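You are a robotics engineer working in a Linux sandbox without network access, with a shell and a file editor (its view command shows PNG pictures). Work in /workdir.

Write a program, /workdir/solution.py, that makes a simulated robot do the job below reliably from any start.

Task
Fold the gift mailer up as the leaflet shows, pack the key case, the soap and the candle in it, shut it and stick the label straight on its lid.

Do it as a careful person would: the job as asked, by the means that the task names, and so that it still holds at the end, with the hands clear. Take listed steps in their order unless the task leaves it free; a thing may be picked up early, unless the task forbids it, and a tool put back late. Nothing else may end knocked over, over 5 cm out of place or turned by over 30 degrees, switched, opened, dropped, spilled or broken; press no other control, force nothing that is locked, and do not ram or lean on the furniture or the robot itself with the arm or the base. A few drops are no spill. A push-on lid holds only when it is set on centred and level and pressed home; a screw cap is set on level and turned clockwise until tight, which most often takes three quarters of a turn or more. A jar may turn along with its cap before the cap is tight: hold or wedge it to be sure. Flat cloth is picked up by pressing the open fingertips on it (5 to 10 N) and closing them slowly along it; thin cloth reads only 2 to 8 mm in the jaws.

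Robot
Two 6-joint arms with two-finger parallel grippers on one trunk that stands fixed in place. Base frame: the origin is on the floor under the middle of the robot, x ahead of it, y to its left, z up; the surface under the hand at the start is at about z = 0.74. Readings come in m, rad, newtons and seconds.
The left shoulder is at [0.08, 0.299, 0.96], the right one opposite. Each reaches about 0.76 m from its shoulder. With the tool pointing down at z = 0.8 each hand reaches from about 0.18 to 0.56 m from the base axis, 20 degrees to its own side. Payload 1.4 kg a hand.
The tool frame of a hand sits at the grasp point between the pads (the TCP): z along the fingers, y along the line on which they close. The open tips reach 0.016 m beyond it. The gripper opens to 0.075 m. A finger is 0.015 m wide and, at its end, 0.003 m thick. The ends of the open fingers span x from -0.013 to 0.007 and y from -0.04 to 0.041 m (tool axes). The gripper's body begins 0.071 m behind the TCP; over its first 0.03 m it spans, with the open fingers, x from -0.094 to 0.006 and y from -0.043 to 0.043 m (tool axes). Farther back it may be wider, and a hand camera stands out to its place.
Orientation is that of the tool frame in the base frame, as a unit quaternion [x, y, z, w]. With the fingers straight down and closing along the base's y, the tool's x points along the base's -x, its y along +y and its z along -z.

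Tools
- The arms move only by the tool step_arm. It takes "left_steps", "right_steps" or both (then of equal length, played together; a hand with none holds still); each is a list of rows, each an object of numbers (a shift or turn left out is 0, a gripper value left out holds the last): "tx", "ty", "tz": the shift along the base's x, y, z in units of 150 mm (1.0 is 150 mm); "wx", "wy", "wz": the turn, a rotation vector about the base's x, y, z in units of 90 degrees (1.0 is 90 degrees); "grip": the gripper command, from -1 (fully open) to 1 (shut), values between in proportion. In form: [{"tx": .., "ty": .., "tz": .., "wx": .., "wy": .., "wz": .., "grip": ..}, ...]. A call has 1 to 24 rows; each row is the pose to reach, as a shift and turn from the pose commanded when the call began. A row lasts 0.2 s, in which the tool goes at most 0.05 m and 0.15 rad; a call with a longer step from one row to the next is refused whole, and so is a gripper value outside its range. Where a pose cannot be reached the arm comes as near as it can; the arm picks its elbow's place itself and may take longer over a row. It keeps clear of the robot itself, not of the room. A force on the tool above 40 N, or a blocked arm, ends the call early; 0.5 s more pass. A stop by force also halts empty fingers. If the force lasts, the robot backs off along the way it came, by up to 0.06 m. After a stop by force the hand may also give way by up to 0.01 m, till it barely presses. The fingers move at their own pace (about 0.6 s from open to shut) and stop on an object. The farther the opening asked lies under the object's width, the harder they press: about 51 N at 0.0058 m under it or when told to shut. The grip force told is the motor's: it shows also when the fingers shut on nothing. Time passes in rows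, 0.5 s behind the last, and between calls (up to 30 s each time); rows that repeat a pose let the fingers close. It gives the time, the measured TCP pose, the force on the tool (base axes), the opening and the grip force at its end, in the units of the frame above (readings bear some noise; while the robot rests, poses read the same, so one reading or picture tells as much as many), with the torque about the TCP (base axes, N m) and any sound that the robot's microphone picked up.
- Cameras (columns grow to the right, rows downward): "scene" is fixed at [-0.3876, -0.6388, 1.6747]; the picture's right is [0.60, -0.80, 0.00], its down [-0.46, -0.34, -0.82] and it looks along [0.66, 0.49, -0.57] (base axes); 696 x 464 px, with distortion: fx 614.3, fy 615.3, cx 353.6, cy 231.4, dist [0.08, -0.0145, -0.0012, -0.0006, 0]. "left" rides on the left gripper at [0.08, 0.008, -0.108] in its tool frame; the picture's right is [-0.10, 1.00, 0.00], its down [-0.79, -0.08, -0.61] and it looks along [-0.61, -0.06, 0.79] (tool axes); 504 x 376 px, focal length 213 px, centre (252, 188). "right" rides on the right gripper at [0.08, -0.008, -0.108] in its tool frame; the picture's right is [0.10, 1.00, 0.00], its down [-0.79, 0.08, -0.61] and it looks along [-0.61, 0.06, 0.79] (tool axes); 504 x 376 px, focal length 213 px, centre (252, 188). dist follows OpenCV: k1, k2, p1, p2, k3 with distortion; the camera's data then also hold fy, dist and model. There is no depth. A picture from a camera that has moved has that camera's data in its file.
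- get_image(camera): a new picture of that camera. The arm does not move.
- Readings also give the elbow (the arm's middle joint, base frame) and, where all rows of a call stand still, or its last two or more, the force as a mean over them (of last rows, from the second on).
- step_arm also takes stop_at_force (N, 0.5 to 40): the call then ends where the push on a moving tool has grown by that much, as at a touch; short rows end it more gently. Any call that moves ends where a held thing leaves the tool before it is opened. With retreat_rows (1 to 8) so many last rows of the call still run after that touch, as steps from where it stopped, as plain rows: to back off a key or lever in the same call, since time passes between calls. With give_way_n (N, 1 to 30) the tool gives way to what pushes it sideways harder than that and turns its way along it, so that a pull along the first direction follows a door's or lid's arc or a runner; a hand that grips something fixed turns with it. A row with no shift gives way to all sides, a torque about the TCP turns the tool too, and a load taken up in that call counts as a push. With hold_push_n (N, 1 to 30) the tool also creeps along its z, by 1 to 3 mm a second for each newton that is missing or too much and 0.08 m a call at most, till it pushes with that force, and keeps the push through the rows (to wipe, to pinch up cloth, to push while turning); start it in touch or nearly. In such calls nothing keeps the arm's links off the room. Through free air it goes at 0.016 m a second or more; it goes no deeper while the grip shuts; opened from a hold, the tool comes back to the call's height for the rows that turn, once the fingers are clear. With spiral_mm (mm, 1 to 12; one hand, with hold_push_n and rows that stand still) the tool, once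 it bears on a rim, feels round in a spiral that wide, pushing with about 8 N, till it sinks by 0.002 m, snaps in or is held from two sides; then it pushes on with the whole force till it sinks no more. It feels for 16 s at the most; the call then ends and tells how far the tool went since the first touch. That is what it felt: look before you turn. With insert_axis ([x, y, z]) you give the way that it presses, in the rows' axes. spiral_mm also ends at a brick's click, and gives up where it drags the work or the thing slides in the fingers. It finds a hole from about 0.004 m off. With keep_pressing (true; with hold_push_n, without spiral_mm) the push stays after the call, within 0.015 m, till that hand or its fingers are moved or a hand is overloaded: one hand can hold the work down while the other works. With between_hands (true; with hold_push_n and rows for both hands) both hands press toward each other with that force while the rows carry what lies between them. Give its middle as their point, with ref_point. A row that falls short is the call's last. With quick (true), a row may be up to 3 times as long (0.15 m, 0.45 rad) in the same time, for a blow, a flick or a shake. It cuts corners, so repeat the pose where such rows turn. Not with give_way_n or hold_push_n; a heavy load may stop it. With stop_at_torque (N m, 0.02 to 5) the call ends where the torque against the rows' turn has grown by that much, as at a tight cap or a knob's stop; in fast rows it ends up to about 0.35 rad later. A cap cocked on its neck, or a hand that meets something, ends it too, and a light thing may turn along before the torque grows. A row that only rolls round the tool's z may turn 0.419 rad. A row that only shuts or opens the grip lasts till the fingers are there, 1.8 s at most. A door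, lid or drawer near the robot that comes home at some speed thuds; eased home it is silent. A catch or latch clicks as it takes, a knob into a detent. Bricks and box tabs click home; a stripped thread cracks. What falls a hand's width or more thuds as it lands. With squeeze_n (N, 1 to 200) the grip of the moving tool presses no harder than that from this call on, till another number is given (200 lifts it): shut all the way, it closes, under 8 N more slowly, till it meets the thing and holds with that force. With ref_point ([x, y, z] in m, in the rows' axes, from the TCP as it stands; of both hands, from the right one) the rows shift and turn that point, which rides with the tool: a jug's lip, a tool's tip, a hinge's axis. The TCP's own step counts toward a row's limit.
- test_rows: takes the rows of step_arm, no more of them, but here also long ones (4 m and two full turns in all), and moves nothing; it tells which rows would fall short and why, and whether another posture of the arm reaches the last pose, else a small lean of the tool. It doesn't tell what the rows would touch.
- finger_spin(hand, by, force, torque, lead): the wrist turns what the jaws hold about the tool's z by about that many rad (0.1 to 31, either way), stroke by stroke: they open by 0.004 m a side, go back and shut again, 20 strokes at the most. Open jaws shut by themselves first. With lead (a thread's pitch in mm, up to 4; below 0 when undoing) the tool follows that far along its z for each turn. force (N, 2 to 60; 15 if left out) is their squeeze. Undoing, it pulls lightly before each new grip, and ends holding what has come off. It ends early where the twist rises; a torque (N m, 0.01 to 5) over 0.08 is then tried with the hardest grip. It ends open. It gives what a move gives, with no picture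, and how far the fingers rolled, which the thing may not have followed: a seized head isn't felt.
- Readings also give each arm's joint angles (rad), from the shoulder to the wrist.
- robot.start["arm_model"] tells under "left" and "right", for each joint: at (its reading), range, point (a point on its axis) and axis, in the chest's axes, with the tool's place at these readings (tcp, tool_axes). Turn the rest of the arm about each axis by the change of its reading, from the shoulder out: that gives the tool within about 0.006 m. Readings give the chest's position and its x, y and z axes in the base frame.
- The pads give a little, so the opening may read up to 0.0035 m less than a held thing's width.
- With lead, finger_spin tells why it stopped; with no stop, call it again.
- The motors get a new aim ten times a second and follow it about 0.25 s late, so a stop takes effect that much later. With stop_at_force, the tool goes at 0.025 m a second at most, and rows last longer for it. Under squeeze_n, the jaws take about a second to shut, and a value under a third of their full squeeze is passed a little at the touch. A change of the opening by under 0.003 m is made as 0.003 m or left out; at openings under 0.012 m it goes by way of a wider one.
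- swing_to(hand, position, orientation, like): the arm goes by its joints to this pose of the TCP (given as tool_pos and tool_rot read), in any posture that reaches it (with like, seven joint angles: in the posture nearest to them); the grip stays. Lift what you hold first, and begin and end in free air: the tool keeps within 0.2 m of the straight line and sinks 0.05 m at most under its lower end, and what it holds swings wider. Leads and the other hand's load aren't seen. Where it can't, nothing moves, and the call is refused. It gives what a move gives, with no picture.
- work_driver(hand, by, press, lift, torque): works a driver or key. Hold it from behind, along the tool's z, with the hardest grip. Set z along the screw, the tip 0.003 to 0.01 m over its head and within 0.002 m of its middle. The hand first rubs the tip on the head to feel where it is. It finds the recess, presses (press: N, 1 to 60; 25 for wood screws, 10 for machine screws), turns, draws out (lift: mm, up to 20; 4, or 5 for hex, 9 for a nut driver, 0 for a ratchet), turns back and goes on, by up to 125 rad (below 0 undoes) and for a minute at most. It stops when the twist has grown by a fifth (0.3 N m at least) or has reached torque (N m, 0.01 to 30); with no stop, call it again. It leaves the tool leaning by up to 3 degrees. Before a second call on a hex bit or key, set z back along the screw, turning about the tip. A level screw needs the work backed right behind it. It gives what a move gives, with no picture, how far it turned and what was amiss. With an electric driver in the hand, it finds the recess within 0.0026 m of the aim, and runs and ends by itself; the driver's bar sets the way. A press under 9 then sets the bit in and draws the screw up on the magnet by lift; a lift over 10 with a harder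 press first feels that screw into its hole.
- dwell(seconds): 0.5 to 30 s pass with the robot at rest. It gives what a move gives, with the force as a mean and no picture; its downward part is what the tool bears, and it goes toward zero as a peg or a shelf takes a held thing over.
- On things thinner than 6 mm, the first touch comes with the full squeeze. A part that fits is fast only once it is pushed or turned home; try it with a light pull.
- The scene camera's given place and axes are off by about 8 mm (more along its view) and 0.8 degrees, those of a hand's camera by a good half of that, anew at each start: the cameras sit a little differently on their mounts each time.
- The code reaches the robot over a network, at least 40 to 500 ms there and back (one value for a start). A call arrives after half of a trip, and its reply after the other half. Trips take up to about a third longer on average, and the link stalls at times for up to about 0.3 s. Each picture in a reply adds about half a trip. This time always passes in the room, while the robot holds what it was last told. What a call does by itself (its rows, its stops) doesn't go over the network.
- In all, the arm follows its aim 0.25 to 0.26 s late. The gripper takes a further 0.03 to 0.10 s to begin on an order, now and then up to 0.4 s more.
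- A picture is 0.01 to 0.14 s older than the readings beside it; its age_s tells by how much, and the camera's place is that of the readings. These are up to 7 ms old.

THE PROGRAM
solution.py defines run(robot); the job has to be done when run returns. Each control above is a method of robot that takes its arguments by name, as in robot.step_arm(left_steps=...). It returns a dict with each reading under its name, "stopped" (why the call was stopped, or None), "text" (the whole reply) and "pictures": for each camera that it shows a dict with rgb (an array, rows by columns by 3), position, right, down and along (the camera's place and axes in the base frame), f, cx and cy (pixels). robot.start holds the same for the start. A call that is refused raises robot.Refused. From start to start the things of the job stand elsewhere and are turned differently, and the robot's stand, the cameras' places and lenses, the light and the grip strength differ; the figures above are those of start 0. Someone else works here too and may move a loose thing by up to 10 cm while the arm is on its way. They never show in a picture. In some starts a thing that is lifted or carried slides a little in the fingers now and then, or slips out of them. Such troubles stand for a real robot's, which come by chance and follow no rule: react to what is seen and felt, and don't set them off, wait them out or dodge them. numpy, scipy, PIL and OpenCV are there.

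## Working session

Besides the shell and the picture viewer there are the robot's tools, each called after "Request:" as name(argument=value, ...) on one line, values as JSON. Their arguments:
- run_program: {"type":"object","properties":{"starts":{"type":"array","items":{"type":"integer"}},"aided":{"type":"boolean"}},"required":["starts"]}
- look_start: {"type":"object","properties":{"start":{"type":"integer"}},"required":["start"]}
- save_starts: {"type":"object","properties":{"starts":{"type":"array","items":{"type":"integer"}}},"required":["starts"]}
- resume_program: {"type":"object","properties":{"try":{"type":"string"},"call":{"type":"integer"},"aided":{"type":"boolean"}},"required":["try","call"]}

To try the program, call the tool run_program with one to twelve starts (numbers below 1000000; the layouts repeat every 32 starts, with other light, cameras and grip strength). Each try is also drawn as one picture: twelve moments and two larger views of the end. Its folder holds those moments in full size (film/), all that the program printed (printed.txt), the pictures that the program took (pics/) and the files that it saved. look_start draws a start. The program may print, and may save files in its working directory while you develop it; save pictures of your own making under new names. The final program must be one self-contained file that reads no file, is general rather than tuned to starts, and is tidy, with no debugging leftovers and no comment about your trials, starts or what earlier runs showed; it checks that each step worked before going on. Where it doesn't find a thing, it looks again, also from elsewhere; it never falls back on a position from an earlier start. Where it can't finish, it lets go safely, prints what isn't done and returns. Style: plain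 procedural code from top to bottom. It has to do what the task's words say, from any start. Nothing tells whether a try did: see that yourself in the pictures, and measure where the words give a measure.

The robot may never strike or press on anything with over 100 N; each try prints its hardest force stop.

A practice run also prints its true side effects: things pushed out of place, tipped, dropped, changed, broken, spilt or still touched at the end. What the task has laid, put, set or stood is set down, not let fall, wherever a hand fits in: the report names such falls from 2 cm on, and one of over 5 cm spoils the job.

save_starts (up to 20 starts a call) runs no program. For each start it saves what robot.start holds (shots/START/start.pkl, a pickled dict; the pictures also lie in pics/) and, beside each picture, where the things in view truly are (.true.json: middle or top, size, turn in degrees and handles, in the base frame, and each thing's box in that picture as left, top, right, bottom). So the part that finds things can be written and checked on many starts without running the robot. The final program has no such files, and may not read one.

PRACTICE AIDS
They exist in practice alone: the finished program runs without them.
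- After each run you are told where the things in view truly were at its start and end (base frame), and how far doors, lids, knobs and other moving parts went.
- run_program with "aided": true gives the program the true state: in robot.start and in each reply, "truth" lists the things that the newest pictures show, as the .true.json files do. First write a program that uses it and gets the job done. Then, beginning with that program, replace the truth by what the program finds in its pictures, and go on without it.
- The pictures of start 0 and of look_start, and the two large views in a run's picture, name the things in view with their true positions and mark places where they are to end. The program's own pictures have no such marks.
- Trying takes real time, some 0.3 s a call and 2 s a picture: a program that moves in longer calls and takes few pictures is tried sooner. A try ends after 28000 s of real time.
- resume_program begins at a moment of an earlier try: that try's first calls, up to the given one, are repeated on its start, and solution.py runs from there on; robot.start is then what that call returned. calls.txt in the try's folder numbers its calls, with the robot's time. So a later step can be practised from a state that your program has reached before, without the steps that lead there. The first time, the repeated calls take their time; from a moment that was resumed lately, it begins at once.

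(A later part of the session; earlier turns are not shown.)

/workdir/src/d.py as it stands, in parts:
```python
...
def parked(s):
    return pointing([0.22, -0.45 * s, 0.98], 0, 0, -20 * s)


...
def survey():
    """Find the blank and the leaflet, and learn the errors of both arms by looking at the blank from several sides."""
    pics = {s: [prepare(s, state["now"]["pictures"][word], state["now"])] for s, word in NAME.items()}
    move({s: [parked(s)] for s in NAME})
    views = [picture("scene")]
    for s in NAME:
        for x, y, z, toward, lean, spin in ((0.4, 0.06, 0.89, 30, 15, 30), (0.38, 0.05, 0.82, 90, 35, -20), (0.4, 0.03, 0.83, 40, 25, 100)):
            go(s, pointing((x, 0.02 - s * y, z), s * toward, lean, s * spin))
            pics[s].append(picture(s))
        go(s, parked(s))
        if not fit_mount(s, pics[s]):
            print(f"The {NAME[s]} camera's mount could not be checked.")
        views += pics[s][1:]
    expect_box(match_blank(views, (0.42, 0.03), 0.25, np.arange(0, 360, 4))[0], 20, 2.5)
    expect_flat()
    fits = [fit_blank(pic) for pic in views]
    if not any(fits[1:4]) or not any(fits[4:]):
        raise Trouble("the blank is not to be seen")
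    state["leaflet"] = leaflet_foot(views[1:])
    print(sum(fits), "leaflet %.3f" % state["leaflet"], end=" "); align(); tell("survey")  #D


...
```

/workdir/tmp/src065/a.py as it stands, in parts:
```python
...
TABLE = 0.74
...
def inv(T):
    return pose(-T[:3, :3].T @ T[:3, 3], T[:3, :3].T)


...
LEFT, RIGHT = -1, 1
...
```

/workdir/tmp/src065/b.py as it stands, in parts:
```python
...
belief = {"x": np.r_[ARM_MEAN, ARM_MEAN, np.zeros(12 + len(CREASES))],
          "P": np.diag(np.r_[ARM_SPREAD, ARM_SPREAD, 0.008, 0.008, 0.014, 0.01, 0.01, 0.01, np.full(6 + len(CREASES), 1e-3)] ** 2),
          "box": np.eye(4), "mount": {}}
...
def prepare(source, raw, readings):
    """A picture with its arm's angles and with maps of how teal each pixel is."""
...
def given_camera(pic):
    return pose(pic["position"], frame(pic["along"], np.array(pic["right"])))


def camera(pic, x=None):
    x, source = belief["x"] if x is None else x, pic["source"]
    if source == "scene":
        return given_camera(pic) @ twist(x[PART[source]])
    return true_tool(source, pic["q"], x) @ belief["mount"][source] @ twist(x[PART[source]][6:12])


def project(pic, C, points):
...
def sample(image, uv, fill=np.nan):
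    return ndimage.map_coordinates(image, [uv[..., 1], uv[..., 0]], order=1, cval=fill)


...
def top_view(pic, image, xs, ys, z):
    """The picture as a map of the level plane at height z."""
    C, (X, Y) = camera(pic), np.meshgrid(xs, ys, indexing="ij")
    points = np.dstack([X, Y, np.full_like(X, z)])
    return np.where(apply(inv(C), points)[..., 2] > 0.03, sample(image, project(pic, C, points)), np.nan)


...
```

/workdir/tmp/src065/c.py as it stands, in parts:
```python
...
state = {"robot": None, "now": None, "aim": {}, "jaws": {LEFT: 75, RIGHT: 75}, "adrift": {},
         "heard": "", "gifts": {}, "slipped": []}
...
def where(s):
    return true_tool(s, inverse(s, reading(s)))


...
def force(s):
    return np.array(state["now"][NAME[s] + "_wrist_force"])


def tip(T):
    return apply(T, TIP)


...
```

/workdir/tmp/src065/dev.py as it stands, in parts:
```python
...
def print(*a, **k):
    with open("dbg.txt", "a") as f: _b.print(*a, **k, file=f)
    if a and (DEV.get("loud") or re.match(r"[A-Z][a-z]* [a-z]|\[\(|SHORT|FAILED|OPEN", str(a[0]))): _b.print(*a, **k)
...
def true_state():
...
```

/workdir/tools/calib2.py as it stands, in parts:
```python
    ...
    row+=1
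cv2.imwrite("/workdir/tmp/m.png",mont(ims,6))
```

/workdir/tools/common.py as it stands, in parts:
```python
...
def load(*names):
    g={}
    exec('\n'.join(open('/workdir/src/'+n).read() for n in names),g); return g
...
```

```bash
cd /workdir && for d in runs/065_start*; do echo "== ${d#runs/065_}"; grep -E "creased|laid \[|ears|P[0-9]" $d/dbg.txt | sed -E 's/^.*(<[0-9? -]*> creased)/\1/; s/HEARD //g' | cut -c1-330 | head -7; done | head -70
```

```text
== start101
<-2 97? 26> creased [-2 1 0|-0 -0 0] fr=-3 lbe=-35
laid [-1 -0 2|0 1 0] fr=86 rbe=-18/-35 ba=78
<172> <172> 15@100 15@102 ears [-2 1 2|0 1 0] fr=85 rbe=-18/-32 ba=93 lfe=97
<92 43 11> STOP 162 stopped in row 7 (left hand):  P9.5/10click <80 84 87> 12N <87> 18N <87> <94> rolled [-1 0 0|1 0 1] fr=86 rbe=-18/-30 ba=89/94 lfe=90
<172> <172> 23@96 21@100 ears [-3 1 1|1 0 0] fr=86 rbe=97 rfe=97 ba=89/93 lbe=89 lfe=90 li=85/90 lo=90 lt=94/90
<90 48 10> P8.4/59<70 88 89?> 26N STOP 230 stopped in row 2 (right hand): P8.8/24STOP 237 stopped in row 2 (right hand): <70 86 89?> 30N P9.1/12<75 84 89?> 29N P8.8/35<76 85 89?> 30N <77> 20N <77> click <94> rolled [-1 0 2|2 0 0] fr=89/85 rfe=89 ri=85/90 rt=94/90 ba=89/92 lfe=89 li=86/90 lo=90 lt=94/90
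== start102
<-1 98? 26> creased [-0 1 -1|-0 0 0] fr=-3 lbe=-31
laid [0 -0 1|0 0 0] fr=86 ba=77 li=-4 rbe=-17/-30
<172> <172> 14@102 13@102 ears [-0 0 1|0 0 0] fr=86 lfe=97 ba=93/96 li=-0/-6 rbe=-17/-27
<92 46 11> P8.8/24<70 81 85> 27N P9.3/6click <80 83 86> 11N <92> 16N <92> <92> rolled [1 1 1|2 -0 -0] fr=86 lfe=89 li=87/90 ba=89/94 li=-1/-6 rbe=-17/-25
<172> <172> 22@98 15@102 ears [-0 1 1|1 0 0] fr=86 lfe=89 li=87 lo=90 lt=92 ba=89/93 li=-1/-5 lbe=89 rfe=97
<90 45 11> P8.6/37<68 88 89?> 30N P9.3/7click <80 88 89?> 12N <94> 15N <94> <94> rolled [0 -1 0|1 0 -0] fr=89/86 lfe=89 li=87 lo=90 lt=92 ba=89/93 li=-2/-5 rfe=90 ri=85/90
== start107
<-2 97? 25> creased [0 5 1|-0 -0 0] fr=-3 lbe=-34
laid [-2 4 2|-0 1 0] fr=85 ba=78 rbe=-18/-28 li=-2
<172> <172> 14@102 13@104 ears [-3 5 1|0 0 0] lfe=98 fr=85 ba=93 rbe=-18/-26
<92 46 11> STOP 177 stopped in row 7 (left hand):  P8.8/32<69 81 85> 27N STOP 189 stopped in row 2 (left hand):  P8.8/17<72 81 85> 30N P8.7/34<72 81 85> 26N P8.8/33<71 80 85> 30N <73> 19N <49> <50> NOFIT 237 OPEN [-1 6 1|-1 0 -0] lfe=95/90 fr=81/85 ba=85/95 rbe=-18/-26
NOFIT 240 <87 50 65> STOP 252 stopped in row 7 (left hand):  P8.8/24<75 83 84> 29N click <94> 21N <94> <94> rolled [-2 5 0|1 0 0] lfe=90 fr=86 ba=89/93 li=85/90 rbe=-18/-25
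<172> <169> 21@98 17@100 ears [-2 3 2|1 0 1] lfe=90 fr=86 ba=89/92 lbe=90 li=85/90 lo=90 lt=94/90 rfe=98/94 rbe=96
<90 47 11> STOP 315 stopped in row 8 (right hand): P9.2/8click <80 88 89?> 11N <94> 17N <94> <94> rolled [-1 5 1|1 0 -0] lfe=90 ri=85/90 fr=89/86 ba=89 li=86/90 lo=90 lt=94/90 rfe=90 rt=94/90
== start109
<-3 130? 26> creased [-1 -1 1|-0 -0 -0] lbe=-33 fr=-4
laid [-1 -1 1|-0 0 0] fr=85 ba=78 li=-3/-6 rbe=-18/-35
<172> <172> 15@100 15@100 ears [-0 0 0|-0 0 -0] fr=85 ba=93/96 li=0/-5 lfe=97 rbe=-18/-35
<92 47 11> STOP 178 stopped in row 7 (left hand):  P8.6/35<69 81 85> 27N P9.0/22STOP 197 stopped in row 2 (left hand):  <68 80 85> 29N P9.0/20<69 80 85> 30N P8.6/35<68 80 85> 30N <70> 16N <49> <50> NOFIT 232 OPEN [-8 1 1|-1 -0 -0] fr=79/84 ba=85/96 li=-1/-5 lfe=88 rbe=-18/-35
<86 49 65> P8.6/30<70 85 83> 31N click <94> 21N <94> <94> rolled [3 1 0|1 0 -0] lt=94/90 fr=86 ba=89/94 li=-1/-6 lfe=90 rbe=-18/-35
<172> <170> 22@98 13@100 ears [2 1 2|2 0 0] lbe=90 li=86/90 lo=90 lt=94/90 rfe=97 fr=86 ba=89/93 li=-1/-6 lfe=90 rbe=95
<90 46 11> P8.6/40<68 88 89?> 28N P9.0/14STOP 320 stopped in row 2 (right hand): <70 88 89?> 29N P9.0/11<71 86 89?> 28N P9.0/34<75 86 89?> 30N <76> 18N <76> click <93> rolled [2 1 1|2 0 -0] li=86/90 lo=90 lt=93/90 rfe=89 fr=89/84 ba=89/93 li=-1/-5 lfe=89 ri=86/90 rt=93/90
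== start113
<-2 97? 26> creased [2 1 -1|-1 0 -0] fr=-3 lbe=-29
laid [3 -0 1|0 0 -0] fr=85 ba=77 rbe=-17/-20 li=-2/-6
<172> <172> 13@102 13@104 ears [3 1 0|0 0 -0] fr=85 ba=93/97 lfe=98 rbe=-17/-20 li=1/-6
<92 42 11> STOP 198 stopped in row 8 (left hand):  P8.9/21<78 82 84> 28N P9.2/6<78 83 84> 31N P9.2/11<78 81 84> 28N P9.2/8<76 81 84> 32N <76> 18N <76> click <90> rolled [4 1 1|2 0 -0] fr=86 ba=89/95 lfe=90 rbe=-17 li=-0/-6 li=89
<172> <172> 22@96 16@102 ears [3 4 2|3 0 -1] fr=87 ba=89/93 lbe=90 lfe=90 lo=90 rbe=97 rfe=98 li=-0/-5 li=89 lt=90
<90 48 11> STOP 295 stopped in row 7 (right hand): P9.2/7click <80 88 89?> 9N <94> 20N <94> <94> rolled [4 1 1|1 0 -1] fr=89/85 ba=89/93 lfe=89 lo=90 rfe=89 ri=85/90 rt=94/90 li=-0/-4 li=90 lt=90
== start114
<-3 97? 28> creased [-2 -1 -1|-0 -0 0] fr=-3 lbe=-19
laid [-1 -3 2|0 1 0] fr=85 ba=75 rbe=-12
<171> <172> 16@102 17@102 ears [-1 -2 0|0 0 0] fr=85 ba=91 lfe=96 rbe=-12
<92 45 11> STOP 172 stopped in row 7 (left hand):  P8.7/26<70 81 81> 29N P8.7/22STOP 193 stopped in row 2 (left hand):  <68 81 81> 27N P9.0/18<69 80 81> 31N P8.7/24<67 80 81> 29N <66> 15N <44> <44> NOFIT 228 NOFIT 229 OPEN [-2 2 1|-1 -0 -0] fr=80/85 ba=81/93 lfe=93/90 rbe=-12
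NOFIT 231 NOFIT 232 <84 44 67> P8.7/20<68 85 80> 31N P9.2/6<76 85 81> 31N P8.7/33<71 82 81> 27N P8.5/46<68 82 81> 30N <79> 20N <44> <45> NOFIT 294 NOFIT 295 OPEN [0 -0 0|0 0 -0] fr=85 ba=82/93 lfe=90 rbe=-12
NOFIT 297 NOFIT 298 <85 44 68> STOP 308 stopped in row 8 (left hand):  P8.5/23<61 81 81> 28N STOP 321 stopped in row 2 (left hand):  P8.5/29<61 81 81> 26N P8.5/22<60 81 81> 26N STOP 340 stopped in row 2 (left hand):  P8.3/48<60 80 81> 30N <52> 18N <30> <27> NOFIT 366 NOFIT 367 OPEN [-1 2 2|-1 -0 -0] fr=79/85 ba=81/93 lfe=91 rbe=
== start115
<-1 98? 24> creased [1 -2 -1|-0 0 0] lbe=-36
laid [1 -2 2|-0 1 -0] fr=86 ba=78 li=-3 rbe=-18/-36
<172> <172> 17@102 11@104 ears [1 -1 2|-0 1 -0] fr=86 lfe=98 ba=93 rbe=-18/-35
<92 44 11> STOP 188 stopped in row 7 (left hand):  P8.8/34<69 81 85> 27N P9.0/16STOP 205 stopped in row 2 (left hand):  <69 80 85> 27N P9.0/18<68 80 85> 30N P8.5/33<68 80 85> 29N <74> 19N <49> <49> NOFIT 240 NOFIT 241 OPEN [1 3 2|-1 -0 -1] fr=80/85 lfe=90 ba=86/95 rbe=-18/-35
NOFIT 243 NOFIT 244 <87 49 65> STOP 256 stopped in row 8 (left hand):  P8.8/21<71 84 84> 26N P9.2/8click <80 83 86> 13N <94> 16N <93> <94> rolled [1 -2 -0|1 0 0] fr=86 lfe=90 ba=89/93 rbe=-18/-34
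<172> <172> 21@98 18@102 ears [1 -1 2|2 0 0] fr=86 lfe=90 li=86/90 lo=90 lt=93/90 ba=89/92 lbe=90 rfe=98/95
<91 46 11> P8.8/29<70 88 89?> 29N P9.5/7click <80 88 89?> 10N <87> 16N <87> <93> rolled [2 -2 1|2 0 -0] fr=89/85 lfe=90 li=86/90 lo=90 lt=93/90 ba=89 rfe=89 ri=86/90
== start122
<-6 146 27> creased [4 1 2|1 0 -0] lbe=-18
laid [4 5 3|0 -1 -0] ba=74 rbe=-13 fr=86
<171> <55> 19@98 1@90 ears [4 4 0|1 0 -0] lfe=98/94 ba=89 rbe=-13 fr=90
<163> 19@98 21@94 ears [3 5 0|0 -0 -0] lfe=98/94 ba=90 rbe=-13 fr=88
<91 44 11> STOP 201 stopped in row 8 (left hand):  P8.7/23<69 82 81> 27N P8.7/22STOP 223 stopped in row 2 (left hand):  <68 82 81> 33N P8.7/18<69 81 81> 31N P8.7/24<68 80 81> 27N <67> 20N <45> <45> NOFIT 260 OPEN [4 6 1|-1 -0 0] lfe=90 ba=81/92 rbe=-13 fr=81/87
<85 45 66> P8.7/17<68 86 80> 31N STOP 283 stopped in row 2 (left hand):  P8.7/26STOP 285 stopped in row 2 (left hand):  <68 84 81> 28N P8.7/26<68 82 81> 29N P8.7/25<68 82 81> 29N <67> 20N <45> <45> NOFIT 338 OPEN [7 6 1|-1 0 0] lfe=89 ba=81/92 rbe=-13 fr=84/87
<84 45 68> P8.7/21<69 83 81> 30N STOP 364 stopped in row 2 (left hand):  P8.4/54<66 82 81> 26N P9.1/8<69 83 81> 30N P8.4/54<68 82 81> 27N <70> 19N <45> <45> NOFIT 414 OPEN [8 6 1|-1 0 0] lfe=89 ba=81/92 rbe=-14 fr=83/87
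== start123
<-3 92? 27> creased [-3 2 -1|-0 0 0] fr=-3 lbe=-24
laid [-2 -2 2|-0 1 0] rbe=-14 fr=85 ba=76 li=-2
<172> <172> 16@100 16@102 ears [-3 -1 1|-0 1 0] rbe=-14 fr=85 ba=92 lfe=97
<92 42 11> STOP 181 stopped in row 8 (left hand):  P8.7/46<75 82 82> 28N STOP 194 stopped in row 2 (left hand):  P8.7/54<74 81 82> 27N P9.2/10<74 81 82> 28N P8.8/31<72 80 82> 28N <71> 18N <70> <70> NOFIT 240 OPEN [-4 2 1|-1 -0 0] rbe=-14 fr=81/84 ba=82/95 lfe=90
NOFIT 243 <90 44 65> P9.0/10<72 83 80> 30N P8.8/23STOP 270 stopped in row 2 (left hand):  <68 81 81> 29N P8.8/17<69 80 81> 29N P8.8/24<68 80 81> 28N <68> 18N <47> <48> NOFIT 308 NOFIT 309 OPEN [-4 3 0|-0 0 -0] rbe=-14 fr=81 ba=81/95 lfe=90
NOFIT 311 <89 47 66> P8.5/46<68 85 81> 29N STOP 333 stopped in row 2 (left hand):  P8.3/54<68 84 81> 28N P9.2/9<72 84 81> 29N P8.7/32<71 81 81> 29N <70> 17N <47> <47> NOFIT 385 NOFIT 386 OPEN [-4 0 1|-0 0 -0] rbe=-14 fr=83 ba=82/95 lfe=91
== start124
<-0 95? 24> creased [0 -1 -1|0 0 0] lbe=-21
laid [0 -1 1|-0 0 -0] fr=85 ba=75 rbe=-13
```

```bash
cd /workdir && tail -12 runs/065_start127/dbg.txt | cut -c1-400; tail -22 runs/065_start127/calls.txt | cut -c1-150
```

```text
MARK rolled 224
slid [-2 -1 0|1 0 0] lfe=90 li=90 lo=90 lt=89 fr=86 ba=89/93 lbe=90
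<172> <172> 19@100 12@104 ears [-3 -1 1|1 0 1] lfe=90 li=90 lo=90 lt=89 fr=86 ba=89/92 lbe=90 rfe=97
<90 42 11> STOP 260 stopped in row 6 (right hand): P8.7/32<70 86 89?> 28N P9.4/6HEARD click <80 88 89?> 10N <94> 21N <94> <94> rolled [-2 -2 1|1 0 0] lfe=89 li=90 lo=90 lt=89 fr=89 ba=89 lbe=90 rfe=90
MARK rolled2 295
slid [-3 -1 0|0 -0 -0] lfe=90 li=90 lo=90 lt=89 fr=89/86 ba=89 rfe=90 ri=85/90
low 2 dz0 key 47 packed True {tip 16 -0 -123 z11 tilt 0 box -5 1 1} low 3 dz1 soa 46 packed True {tip 22 -5 -107 z28 tilt 0 box 2 0 2} low 0 dz1 can 52 packed True {tip 18 -1 -89 z46 tilt 0 box -4 0 12} MARK packed 371
slid [-4 -1 1|2 0 0] li=91 lo=90 lt=88 fr=89 ba=89 lbe=90 rt=93/90 ri=86/90
<172 -2 89?> 5.6 pinched [-4 -1 -0|1 0 0] lt=88 fr=89 ba=90 ro=90 rt=92/89 ri=87/90 rw=172
<172 -2 90?> 6.3 MARK wings 400
<90 3 115> <44 115 103 104> <58 115 103 104> <64 113 103 103> <40 106> HEARD thud, thud NOFIT 434 NOFIT 434 NOFIT 434 NOFIT 434 Stopped because the mailer is not to be seen as it should be.  Not done: shutting the lid, sticking the label on.
[('shut_box', 1468), ('find_box', 738)] 434
415 703.5 s step_arm
416 705.4 s step_arm
417 706.7 s step_arm
418 708.3 s step_arm
419 709.9 s step_arm
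420 711.2 s step_arm
421 712.3 s step_arm
422 713.4 s step_arm
423 714.4 s step_arm
424 715.5 s step_arm
425 717.5 s step_arm
426 718.6 s step_arm
427 719.7 s step_arm
428 720.8 s step_arm
429 726.4 s dwell
430 727.7 s step_arm
431 729.8 s step_arm
432 733.1 s step_arm
433 733.3 s get_image
434 733.6 s get_image
435 737.2 s step_arm
436 739.5 s step_arm
```

View /workdir/runs/065_start127/film.png

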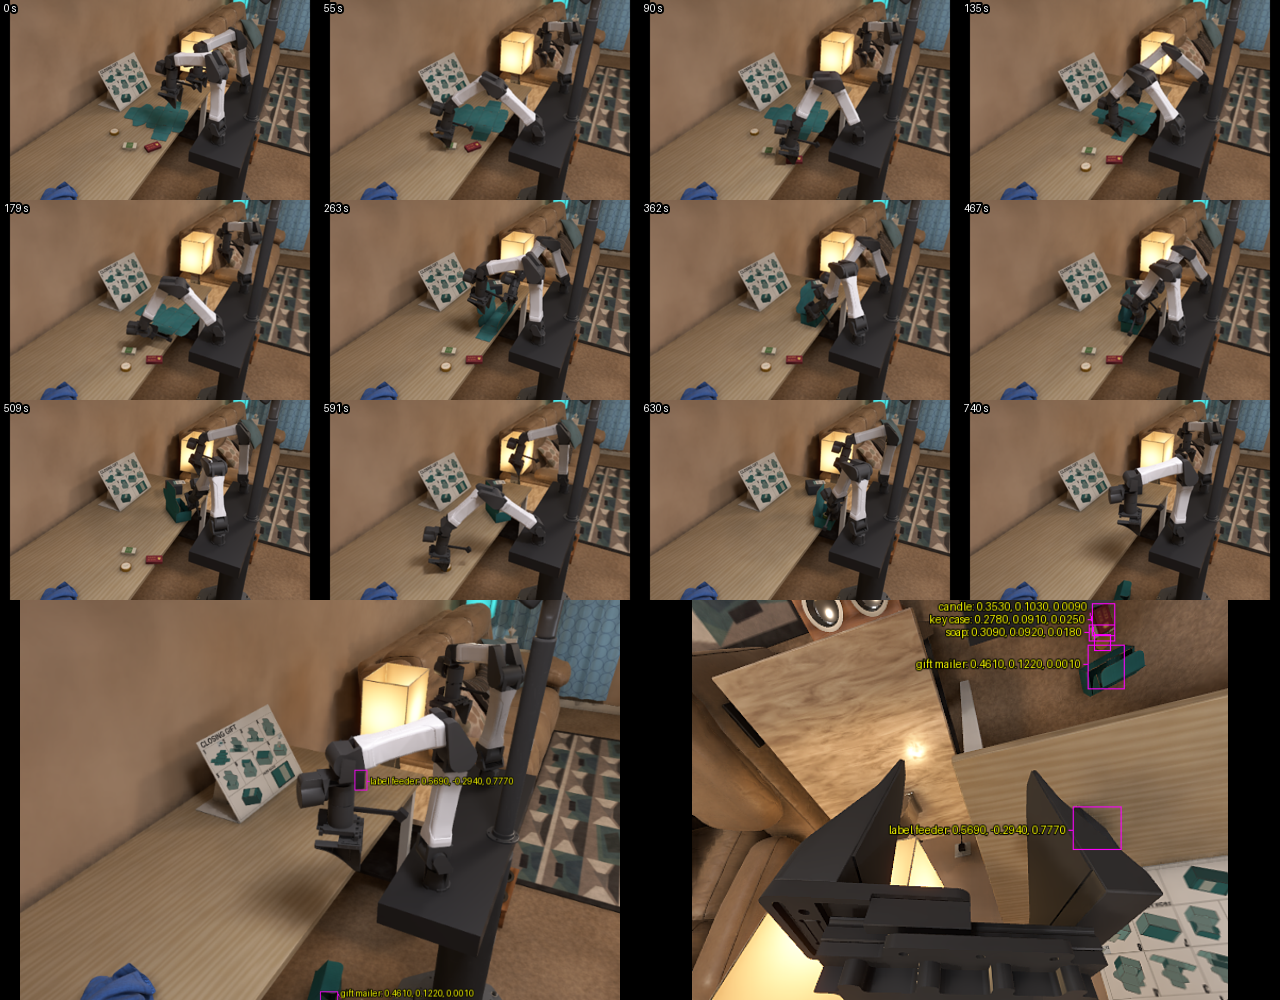

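```bash
cd /workdir && cat > tmp/s10.py <<'E'
import sys,pickle,glob
for d,a,b,w in (('101',226,262,'right'),('113',196,235,'left'),('102',160,185,'left'),('123',179,232,'left')):
    L,M,n0=pickle.load(open(f'/workdir/runs/065_start{d}/log.pkl','rb'))
    print(d,' '.join('%s%.1f/%.0f'%('!' if L[i][1].get('stopped') else '',1000*L[i][1][w+'_opening'],L[i][1][w+'_grip_force']) for i in range(a,b) if L[i][0]=='step_arm'))
L,M,n0=pickle.load(open(f'/workdir/runs/065_start101/log.pkl','rb'));print(L[229][1]['text'][:700])
E
python3 tmp/s10.py; grep -h -o "\[[^]]*\] fr=-\?[0-9]* .*\|back wall turns[^;]*" runs/065_start114/*.txt | head -3; ls runs/065_start114
```

```text
101 8.4/60 8.4/60 15.4/0 !8.8/27 8.8/24 8.8/25 8.8/24 8.8/24 8.8/25 8.8/25 !8.8/60 8.8/60 8.8/60 14.7/0 9.1/12 9.1/12 9.1/12 9.1/17 9.1/17 9.1/16 9.1/17 15.0/0 8.8/35 8.8/36 8.8/35 8.8/35 8.8/35 14.7/0 27.6/0 27.6/0 27.6/0 28.0/1 28.0/2 28.3/2 27.6/0 27.6/0
113 30.3/2 !12.9/7 12.6/6 8.9/21 8.9/21 8.9/21 8.9/22 8.9/21 8.9/22 9.2/22 9.2/24 9.2/23 9.2/23 15.2/0 9.2/6 9.2/6 9.6/7 9.2/6 9.2/6 9.2/6 9.6/7 9.6/7 9.6/8 14.8/0 9.2/11 9.2/10 9.2/10 8.9/32 8.9/33 8.9/33 8.9/33 8.9/33 8.9/34 9.2/34 15.2/0 9.2/8 9.2/7 9.2/7 9.2/7
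102 49.9/0 49.9/0 0.0/44 0.0/44 0.0/44 0.0/44 0.0/44 0.0/44 0.0/44 0.0/44 0.0/44 0.0/43 0.0/44 0.0/44 0.0/43 0.0/44 0.0/44 0.0/44
123 31.8/1 !14.3/1 14.3/1 8.7/46 8.7/46 8.7/46 8.7/46 8.7/46 9.4/9 9.4/9 9.4/9 9.4/9 9.4/9 15.5/0 !8.7/54 8.7/54 8.7/54 8.7/54 8.7/54 8.7/54 8.7/54 8.7/54 8.7/54 14.6/0 9.2/10 9.2/10 9.2/9 9.4/10 9.4/10 9.4/11 9.4/10 9.4/10 9.4/11 15.5/0 8.8/31 8.8/31 8.8/32 8.8/32 8.8/31 8.8/32 9.0/32 9.0/33 15.0/0 28.1/0 28.1/0 27.9/0 28.1/0 28.1/0 28.2/2 28.6/2 28.1/0 28.1/0 0.0/41
time: 415.6
left_tool_pos: [0.333, 0.0936, 0.7998]
left_tool_rot: [0.624, 0.697, -0.223, 0.273]
left_wrist_force: [0.0, 1.4, 2.2]
left_moment: [0.1, 0.0, 0.02]
left_opening: 0.0024
left_grip_force: 60.0
left_joint angles: [0.468, 0.286, 0.0, 2.4, -0.019, 1.005, -0.853]
left_elbow: [0.145, 0.257, 1.213]
right_tool_pos: [0.4012, -0.0366, 0.7872]
right_tool_rot: [-0.069, 0.91, 0.004, 0.408]
right_wrist_force: [0.5, -0.5, 1.0]
right_moment: [-0.03, 0.02, 0.03]
right_opening: 0.0088
right_grip_force: 26.6
right_joint angles: [0.808, 0.538, 0.0, 2.183, -0.274, 2.086, 0.466]
right_elbow: [0.1671, -0.188, 1.1869]
right joints allow a turn about the tool's z of: [1.571, -1.396]
chest position: [-0.00
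[-2 -1 -1|-0 -0 0] fr=-3 lbe=-19
[-1 -3 2|0 1 0] fr=85 ba=75 rbe=-12
[-1 -2 0|0 0 0] fr=85 ba=91 lfe=96 rbe=-12
calls.txt
dbg.txt
film
film.png
log.pkl
pics
printed.txt
solution.py
```

```bash
cd /workdir && cat > tmp/s11.py <<'E'
import sys; sys.path.insert(0,'/workdir/tools')
from common import *
import builtins
for d in sorted(glob.glob(f'/workdir/runs/{sys.argv[1]}')):
    g=load('a.py','b.py','c.py','d.py','dev.py');globals().update({k:v for k,v in g.items() if not k.startswith('__')});print=builtins.print
    L,M,n0=pickle.load(open(d+'/log.pkl','rb'))
    n,(st,b,dv)=M['laid'];belief.update(b);DEV.update(dv);out=[];last=None
    for i in range(n-n0,n-n0+60):
        r=L[i][1];DEV['truth']=r.get('truth',DEV.get('truth',[]));T,F=true_state()
        if L[i][0]=='get_image': continue
        s='%.0f/%.0f%s'%(F['back'],F['lid'],'' if 'back' in DEV['fresh'] else '?')+(' o%.0f'%F['left outer'] if F['left outer']>3 else '')
        if s!=last: out.append(s)
        last=s
        if F['left top']>60: break
    m=max((k.get('now',0) for i in range(n-n0-30,n-n0) for k in L[i][1].get('truth',[]) if k['name']=='gift mailer back wall'))
    print(d.split('/')[-1][9:],'max%.0f'%m,' | '.join(out[:1]+out[-11:]))
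E
python3 tmp/s11.py '065_start1[012][1234]'; python3 tmp/s11.py '064_start8[458]'; grep -c . runs/065_start114/printed.txt
```

```text
101 max97 78/-2 | 88/-1 | 93/2 | 87/2 | 87/2? o4 | 87/2? o29 | 87/2? o30 | 87/2? o31 | 87/2? o32 | 87/2? o68 | 85/2 o92 | 85/2 o91
102 max98 77/-4 | 66/-4? | 87/-3 | 93/-0 | 85/-0 | 85/-0 o3 | 84/-0 o29 | 84/-0 o30 | 84/-0 o29 | 84/-0? o68 | 84/-0 o92 | 84/-0 o91
113 max97 77/-2 | 67/-2? | 86/-2 | 93/1 | 84/1 | 84/1 o4 | 83/1 o30 | 83/1 o31 | 83/1 o30 | 83/1? o68 | 83/1 o92 | 83/1 o91
114 max97 75/-2 | 60/-2? | 86/-1 | 91/2 | 91/2? | 91/2? o3 | 80/2 o28 | 80/2 o29 | 80/2 o28 | 80/2? o67 | 80/2 o92 | 81/2 o91
122 max150 74/-2 | 90/-1 | 90/1 | 81/1 | 81/1 o3 | 80/1 o30 | 80/1 o31 | 80/1 o32 | 80/1 o29 | 80/1? o67 | 80/1 o91 | 81/1 o91
123 max92 76/-2 | 65/-2? | 86/-1 | 92/2 | 92/2? | 82/2 o29 | 82/2 o30 | 82/2 o29 | 82/2 o30 | 82/2? o68 | 82/2 o92 | 82/2 o91
124 max95 75/-2 | 62/-2? | 86/-2 | 91/1 | 91/1? | 91/1? o3 | 81/1 o28 | 81/1 o29 | 81/1 o30 | 81/1? o67 | 81/1 o92 | 81/1 o91
84 max96 74/-4 | 61/-3 | 61/-3? | 86/-2 | 90/1 | 80/1 | 80/1? o4 | 80/1 o28 | 80/1 o31 | 80/1? o32 | 80/1? o71 | 80/1 o92
85 max95 77/-3 | 70/-2? | 88/-2 | 93/1 | 84/1 | 84/1 o4 | 83/1 o27 | 83/1 o29 | 83/1 o30 | 83/1 o66 | 83/1 o92 | 83/1 o91
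88 max97 81/-3 | 93/0 | 88/0 | 88/0 o4 | 88/0 o28 | 88/0 o29 | 88/0 o30 | 88/0 o29 | 88/0 o32 | 88/0 o34 | 88/0 o72 | 88/-1 o91
5
```

```bash
cd /workdir && cat > tmp/s12.py <<'E'
import sys; sys.path.insert(0,'/workdir/tools')
from common import *
import builtins
for d in sorted(glob.glob(f'/workdir/runs/{sys.argv[1]}')):
    g=load('a.py','b.py','c.py','d.py','dev.py');globals().update({k:v for k,v in g.items() if not k.startswith('__')});print=builtins.print
    L,M,n0=pickle.load(open(d+'/log.pkl','rb'))
    if 'laid' not in M: continue
    n,(st,b,dv)=M['laid'];belief.update(b);DEV.update(dv)
    i=max(i for i in range(n-1) if L[i][0]=='dwell');state['now']=L[i][1];state['grip']=st['grip']
    B=where(RIGHT)@inv(st['grip']);G=inv(B)@where(LEFT);p=1000*tip(G);zl=G[:3,1]*np.sign(G[2,1])
    t={k['name']:k.get('now') for k in L[n-1][1].get('truth',[])};DEV['truth']=L[n-1][1]['truth'];F=true_state()[1]
    print(d.split('/')[-1][9:],'tip',p.round(),'angle %.0f'%np.degrees(np.arctan2(p[2],p[1]-51.5)),'plane %.0f'%(180-np.degrees(np.arctan2(zl[1],zl[2]))),'lag',np.round(force(LEFT)),'rest %.1f'%F['back'], 'short' in L[i-1][1]['text'])
E
python3 tmp/s12.py '065_start*';python3 tmp/s12.py '064_start8*'
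```

```text
101 tip [-87. -72.  17.] angle 172 plane 165 lag [3. 6. 5.] rest 78.5 False
102 tip [-85. -71.  21.] angle 170 plane 165 lag [5. 4. 4.] rest 77.0 False
107 tip [-86. -70.  20.] angle 171 plane 165 lag [3. 4. 5.] rest 78.0 False
109 tip [-84. -72.  20.] angle 171 plane 165 lag [5. 4. 4.] rest 77.6 False
113 tip [-87. -68.  21.] angle 170 plane 165 lag [4. 3. 6.] rest 76.8 False
114 tip [-86. -68.  27.] angle 167 plane 165 lag [4. 4. 4.] rest 74.7 False
115 tip [-86. -72.  20.] angle 171 plane 164 lag [4. 4. 5.] rest 78.5 False
122 tip [-84. -67.  32.] angle 165 plane 163 lag [5. 2. 4.] rest 74.1 False
123 tip [-87. -68.  22.] angle 170 plane 166 lag [3. 5. 7.] rest 75.7 False
124 tip [-85. -67.  26.] angle 168 plane 164 lag [4. 4. 5.] rest 75.0 False
126 tip [-85. -71.  21.] angle 170 plane 164 lag [3. 5. 5.] rest 77.8 False
127 tip [-89. -72.  20.] angle 171 plane 165 lag [3. 6. 6.] rest 78.4 False
80 tip [-86. -70.  19.] angle 171 plane 163 lag [4. 5. 4.] rest 79.1 False
84 tip [-93. -78.  27.] angle 168 plane 166 lag [1. 8. 6.] rest 74.3 False
85 tip [-80. -69.  25.] angle 168 plane 161 lag [7. 1. 2.] rest 77.2 False
87 tip [-88. -75.  21.] angle 171 plane 166 lag [2. 6. 5.] rest 78.3 False
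88 tip [-88. -73.  21.] angle 171 plane 164 lag [4. 5. 3.] rest 80.7 False
```

```bash
cd /workdir && cat > tmp/s13.py <<'E'
import sys; sys.path.insert(0,'/workdir/tools')
from common import *
import builtins
for d in sorted(glob.glob(f'/workdir/runs/{sys.argv[1]}')):
    g=load('a.py','b.py','c.py','d.py','dev.py');globals().update({k:v for k,v in g.items() if not k.startswith('__')});print=builtins.print
    L,M,n0=pickle.load(open(d+'/log.pkl','rb'))
    n,(st,b,dv)=M['laid'];belief.update(b);DEV.update(dv)
    i=max(i for i in range(n-1) if L[i][0]=='dwell');out=[]
    for k in range(i-9,i+1):
        if L[k][0]=='get_image': continue
        state['now']=L[k][1]
        B=where(RIGHT)@inv(st['grip']);p=1000*tip(inv(B)@where(LEFT));t={k['name'][12:]:k.get('now') for k in L[k][1].get('truth',[])}
        out.append('%.0f,%.0f(%s)'%(p[1],p[2],','.join('%.0f'%t[q] if t.get(q) is not None else '-' for q in('front wall','back wall','lid'))))
    print(d.split('/')[-1][9:],' '.join(out))
E
python3 tmp/s13.py '065_start1[012][124]'
```

```text
101 188,-3(-2,0,1) 189,-4(-2,-0,1) 30,132(2,97,5) -32,101(2,-,3) -32,101(2,-,3) -60,73(8,-,12) -60,53(3,-,20) -63,42(2,-,22) -66,31(-2,-,26) -72,17(-9,-,18)
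102 186,-2(-2,0,1) 185,-1(-2,-0,0) 26,132(1,98,5) -35,98(0,-,4) -35,98(0,-,4) -60,69(4,-,15) -62,51(1,-,22) -64,40(0,-,24) -66,33(-1,-,26) -71,21(-8,-,19)
114 188,-1(-2,0,1) 188,-1(-2,0,1) 29,134(1,97,6) -34,101(1,-,5) -34,101(1,-,4) -61,71(5,-,14) -62,54(3,-,21) -64,38(-2,-,26) -67,32(-3,-,28) -68,27(-7,-,25)
122 186,4(-2,0,1) 186,3(-0,0,0) 29,129(-1,97,7) -32,96(-2,129,6) -32,96(-2,130,6) -58,65(0,138,18) -61,50(-2,141,23) -63,40(-5,144,27) -65,36(-6,146,27) -67,32(-7,150,23)
124 187,-3(-2,0,1) 186,-4(-2,-0,0) 29,133(3,95,6) -33,99(2,-,4) -32,99(2,-,4) -60,71(6,-,13) -60,52(3,-,19) -62,41(2,-,22) -65,33(-0,-,24) -67,26(-5,-,21)
```

```bash
cd /workdir && cat tools/tb.py | head -20; grep -h leaflet runs/065_start127/dbg.txt | cut -c1-40; cat > tmp/s14.py <<'E'
import sys; sys.path.insert(0,'/workdir/tools')
from common import *
import builtins
g=load('a.py','b.py','c.py','d.py','dev.py');globals().update({k:v for k,v in g.items() if not k.startswith('__')});print=builtins.print
np.set_printoptions(precision=0,suppress=True)
L,M,n0=pickle.load(open(f'/workdir/runs/{sys.argv[1]}/log.pkl','rb'))
n,(st,b,dv)=M['wings'];belief.update(b);DEV.update(dv)
for i in range(n+8,n+30):
    r=L[i][1];state['now']=r;DEV['truth']=r.get('truth',[]);T,F=true_state()
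    print(i+1,T is not None and (1000*T[:3,3],Rotation.from_matrix(T[:3,:3]).as_euler('ZYX',degrees=True)),'lid %.0f'%F['lid'],'L',1000*tip(where(LEFT)),force(LEFT),'R',1000*tip(where(RIGHT)),force(RIGHT))
E
python3 tmp/s14.py 065_start127 | sed 's/array//g; s/  */ /g; s/\. / /g'
```

```text
# tb.py RUN mark from to panel... : angles, and tips in the TRUE box frame at each call (arm errors as believed at the mark)
import sys; sys.path.insert(0,'/workdir/tools')
from common import *
g=load('a.py','b.py','c.py','d.py','dev.py');np.set_printoptions(precision=0);globals().update({k:v for k,v in g.items() if not k.startswith('__')})
import builtins;print=builtins.print
L,M,n0=pickle.load(open(sorted(glob.glob(f'/workdir/runs/{sys.argv[1]}*'))[0]+'/log.pkl','rb'))
by={ab(n):n for n in TN};by['lid']='lid';by['li']='left inner'
a,b_=int(sys.argv[3]),int(sys.argv[4])
snaps=[(i+1+n0,e[3][2]) for i,e in enumerate(L) if e[3]]
st,b,d=M[sys.argv[2]][1] if sys.argv[2] in M else min(snaps,key=lambda k:abs(k[0]-a))[1]
belief.update(b);DEV.update(d);B=box()
for i in range(max(n0+1,a-8),b_+1):
    r=L[i-1-n0][1];DEV['truth']=r.get('truth',DEV.get('truth',[]));T,F=true_state();B=B if T is None else T
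    if i<a or L[i-1-n0][0]=='get_image': continue
    state['now']=r
    print(i,L[i-1-n0][0][:2],'%.3f %.3f %.0f|%.0f %.0f %.0f'%(*B[:2,3],1000*(B[2,3]-TABLE),yaw_of(B),*np.degrees(np.arcsin(B[2,1::-1]))),'?'*(T is None),*[f"{k}={F.get(by[k],0):.0f}"+'?'*(by[k] not in DEV['fresh']) for k in sys.argv[5:]],
      *[f"{NAME[s][0].upper()}{1000*apply(inv(B),tip(where(s)))}{opening(s):.0f}" for s in NAME if NAME[s]+'_tool_pos' in r])
7 leaflet 0.780 survey [-0 -0 -0|-0 0 -0
409 (([333., 45., 740.]), ([-86., 0., 0.])) lid 1 L [364 46 924.] [ 3 -1 3.] R [388 -7 864.] [-5 -1 -1.]
410 (([333., 45., 740.]), ([-86., 0., -0.])) lid 1 L [363 46 913.] [ 1 -0 3.] R [388 -8 864.] [-2 1 -0.]
411 (([334., 44., 740.]), ([-86., 0., 0.])) lid 1 L [367 47 901.] [-0 1 3.] R [389 -9 864.] [-3 -1 -1.]
412 (([335., 45., 740.]), ([-87., 0., 0.])) lid 1 L [373 48 891.] [-3 1 4.] R [390 -9 864.] [ 2 -0 -1.]
413 (([336., 46., 741.]), ([-87., -0., -1.])) lid 3 L [366 47 891.] [-3 2 2.] R [391 -7 864.] [ 1 -2 0.]
414 (([336., 45., 741.]), ([-87., -0., -0.])) lid 4 L [365 47 891.] [-2 1 4.] R [ 395 -109 884.] [-2 1 1.]
415 (([336., 46., 740.]), ([-87., 0., 0.])) lid 3 L [365 47 891.] [-2 0 4.] R [ 426 -102 835.] [-4 1 1.]
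416 (([336., 46., 740.]), ([-87., 0., 0.])) lid 4 L [365 47 891.] [-2 1 4.] R [398 7 764.] [ 4 2 -1.]
417 (([336., 45., 740.]), ([-87., 0., -0.])) lid 15 L [351 45 881.] [-0 1 8.] R [398 7 764.] [ 1 0 -1.]
418 (([337., 46., 740.]), ([-88., 0., 0.])) lid 27 L [341 46 869.] [ 0 -0 4.] R [398 7 764.] [ 2 0 -0.]
419 (([337., 45., 740.]), ([-88., 0., 0.])) lid 31 L [336 45 859.] [-1 -0 8.] R [398 7 764.] [ 2 0 -1.]
420 (([337., 45., 740.]), ([-88., 0., 0.])) lid 44 L [331 44 846.] [-3 1 12.] R [398 7 764.] [ 2 -0 0.]
421 (([337., 46., 740.]), ([-88., 0., 0.])) lid 52 L [328 44 836.] [-2 0 8.] R [398 7 764.] [ 2 1 -0.]
422 (([337., 45., 740.]), ([-88., 0., -1.])) lid 58 L [327 44 829.] [-3 1 7.] R [399 7 764.] [1 1 0.]
423 (([337., 45., 740.]), ([-88., 0., -0.])) lid 62 L [324 43 823.] [ 2 -1 2.] R [399 7 764.] [ 2 0 -0.]
424 (([337., 46., 740.]), ([-88., 0., 1.])) lid 64 L [321 42 820.] [ 2 -2 2.] R [398 7 764.] [ 1 0 -0.]
425 (([336., 45., 740.]), ([-88., -1., 20.])) lid 40 L [301 44 839.] [-2 1 -1.] R [398 7 764.] [ 1 0 -1.]
426 (([334., 44., 740.]), ([-88., -1., 14.])) lid 49 L [304 42 833.] [-2 3 6.] R [398 7 764.] [1 1 0.]
427 (([332., 43., 739.]), ([-88., -0., 10.])) lid 53 L [306 40 829.] [-2 6 19.] R [398 7 764.] [ 2 0 -0.]
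428 (([332., 42., 739.]), ([-88., -0., 7.])) lid 52 L [309 40 823.] [-4 10 29.] R [398 7 764.] [ 1 -0 -1.]
429 (([332., 40., 739.]), ([-88., -0., 7.])) lid 52 L [310 38 823.] [-3 8 27.] R [398 7 764.] [ 1 0 -0.]
430 (([320., 44., 702.]), ([-90., 2., 83.])) lid 30 L [292 44 879.] [ 1 -1 -1.] R [398 7 764.] [ 1 1 -0.]
```

```bash
cd /workdir && cat > tmp/s15.py <<'E'
import sys; sys.path.insert(0,'/workdir/tools')
from common import *
g=load('a.py','b.py','c.py','d.py');globals().update({k:v for k,v in g.items() if not k.startswith('__')})
FOOT=[.64,.68,.76,.73,.68,.735,.66,.73,.70,.72,.73,.80,.78,.78,.78,.645,.735,.80,.735,.71,.755,.66,.715,.70,.78,.645,.765,.76,.765,.765,.665,.785]
xs,ys=np.arange(0.42,0.1,-0.002),np.arange(0.62,-0.3,-0.004);tiles=[]
for N in range(32):
    S=pickle.load(open(f'/workdir/shots/{N}/start.pkl','rb'));X,Y=np.meshgrid(xs,ys,indexing='ij');P=np.dstack([X,Y,0*X+0.74]);ims=[]
    for w in('left','right'):
        p=S['pictures'][w];uv=project(p,given_camera(p),P);ims.append(np.dstack([sample(p['rgb'][...,c].astype(float),uv,0) for c in range(3)]))
    im=np.where((Y>0.13)[...,None],*ims).astype(np.uint8).copy()
    for x,c in((0.2,(255,255,255)),(0.3,(255,255,255)),(FOOT[N]-0.5,(255,0,0))):
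        r=int((0.42-x)/0.002);im[r,::6]=c;im[r,1::6]=c
    cv2.putText(im,str(N),(2,14),0,0.5,(255,255,0));tiles.append(im)
cv2.imwrite('/workdir/tmp/m.png',np.vstack([np.hstack(tiles[i:i+6]+[0*im]*(6-len(tiles[i:i+6]))) for i in range(0,32,6)])[...,::-1])
E
python3 tmp/s15.py
```

```text
(no output)
```

View /workdir/tmp/m.png

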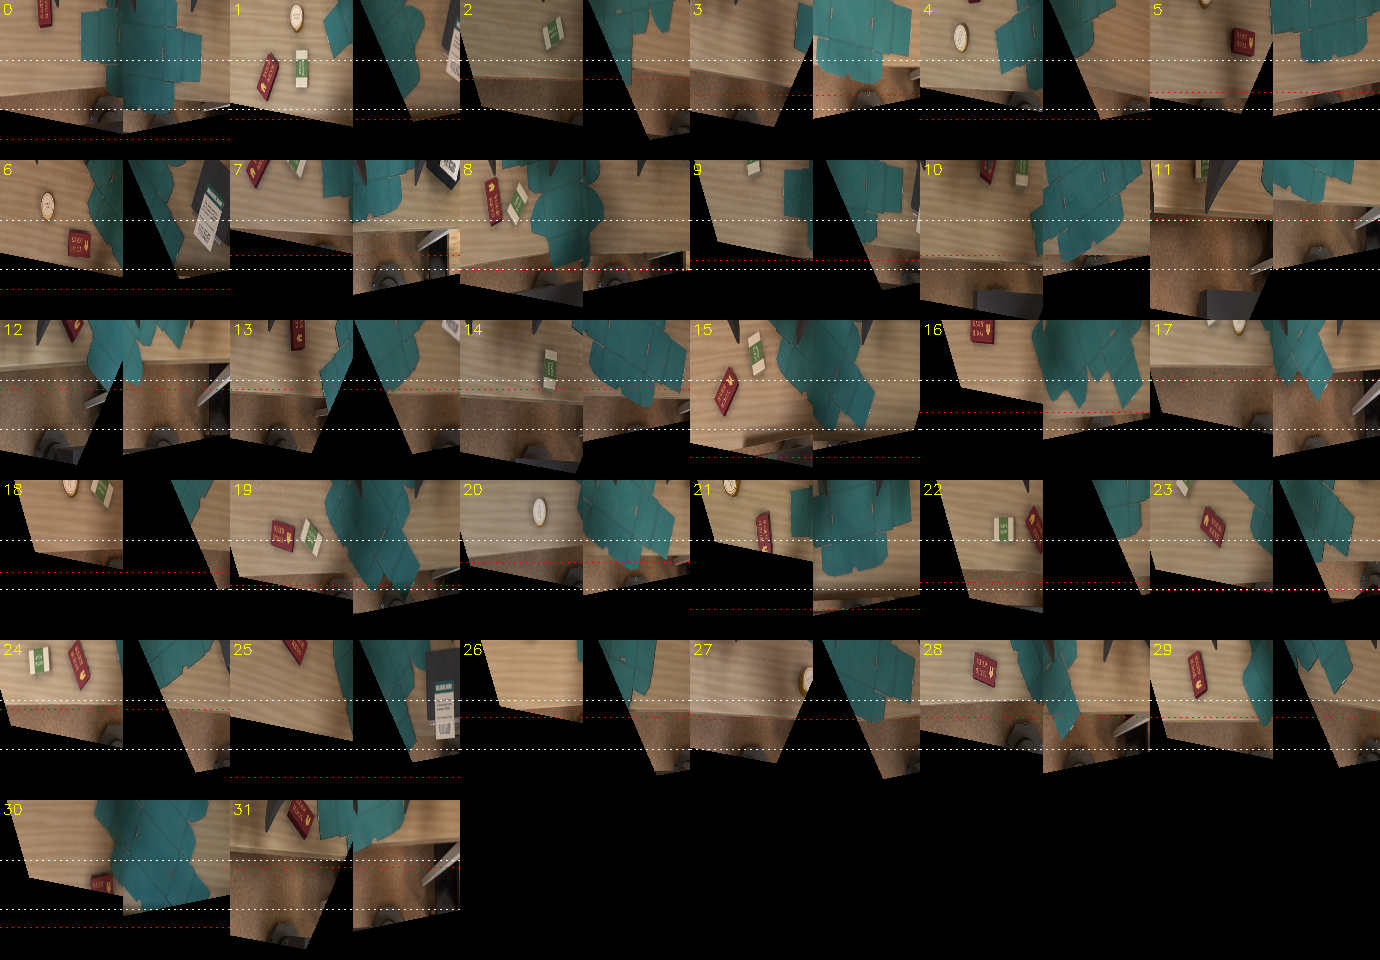

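```bash
cd /workdir && cat > tmp/s16.py <<'E'
import sys; sys.path.insert(0,'/workdir/tools')
from common import *
import builtins
g=load('a.py','b.py','c.py','d.py','dev.py');globals().update({k:v for k,v in g.items() if not k.startswith('__')});print=builtins.print
out=[]
for d in sorted(glob.glob('/workdir/runs/06[2-5]_start*')):
    try: L,M,n0=pickle.load(open(d+'/log.pkl','rb'))
    except Exception: continue
    snaps=[i for i,e in enumerate(L) if e[3]]
    for i,e in enumerate(L[:60]):
        if e[0]=='get_image' and e[2]=='left' and i>15:
            j=max(k for k in range(i) if L[k][0]!='get_image');state['now']=L[j][1]
            if abs(state['now']['left_tool_pos'][1]-0.45)>0.03 or state['now']['left_tool_pos'][0]>0.26: continue
            belief.update(L[min(k for k in snaps if k>i)][3][2][1]) if max(snaps)>i else None
            pic=prepare(LEFT,e[1]['pictures']['left'],state['now']);out.append((d.split('/')[-1],{k:pic[k] for k in('rgb','f','cx','cy')},camera(pic)));break
pickle.dump(out,open('/workdir/tmp/parked.pkl','wb'));print(len(out),len({int(n[9:])%32 for n,_,_ in out}))
E
python3 tmp/s16.py; cat > tmp/s17.py <<'E'
import sys; sys.path.insert(0,'/workdir/tools')
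from common import *
g=load('a.py','b.py','c.py','d.py');globals().update({k:v for k,v in g.items() if not k.startswith('__')})
g['camera']=lambda pic:pic['C']
def table_edge(pic):
    xs = np.arange(0.15, 0.36, 0.002)
    light = np.log(cv2.GaussianBlur(pic["rgb"][..., 1].astype(np.float32), (0, 0), 0.7) + 4)
    bright = top_view(pic, light, xs, np.arange(0.2, 0.65, 0.004), TABLE)
    steps = np.nanmedian(bright[4:] - bright[:-4], 1)
    return xs[2:-2], steps
tiles=[]
for n,pic,C in sorted(pickle.load(open('/workdir/tmp/parked.pkl','rb')),key=lambda k:int(k[0][9:])%32):
    pic['C']=C;xs,st=table_edge(pic);st=np.nan_to_num(st);k=np.argmax(abs(st));e=xs[k];second=abs(st)[abs(xs-e)>0.012].max()
    X=np.arange(0.36,0.14,-0.002);im=np.nan_to_num(np.dstack([top_view(pic,pic['rgb'][...,c].astype(float),X,np.arange(0.65,0.2,-0.004),TABLE) for c in range(3)])).astype(np.uint8).copy()
    im=np.hstack([im,np.zeros((len(X),25,3),np.uint8)])
    for x,v in zip(xs,st):
        r=int(round((0.36-x)/0.002));im[r,113:113+int(min(25,abs(v)*80))]=(0,255,0) if v>0 else (255,80,80)
    r=int(round((0.36-e)/0.002));im[r,:15]=(255,0,0)
    cv2.putText(im,'%d %.0f'%(int(n[9:])%32,1000*e),(2,11),0,0.4,(255,255,0));tiles.append(im)
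cv2.imwrite('/workdir/tmp/m.png',np.vstack([np.hstack(tiles[i:i+10]+[0*im]*(10-len(tiles[i:i+10]))) for i in range(0,len(tiles),10)])[...,::-1])
E
python3 tmp/s17.py 2>&1 | grep -v -i warn | head
```

```text
48 31
```

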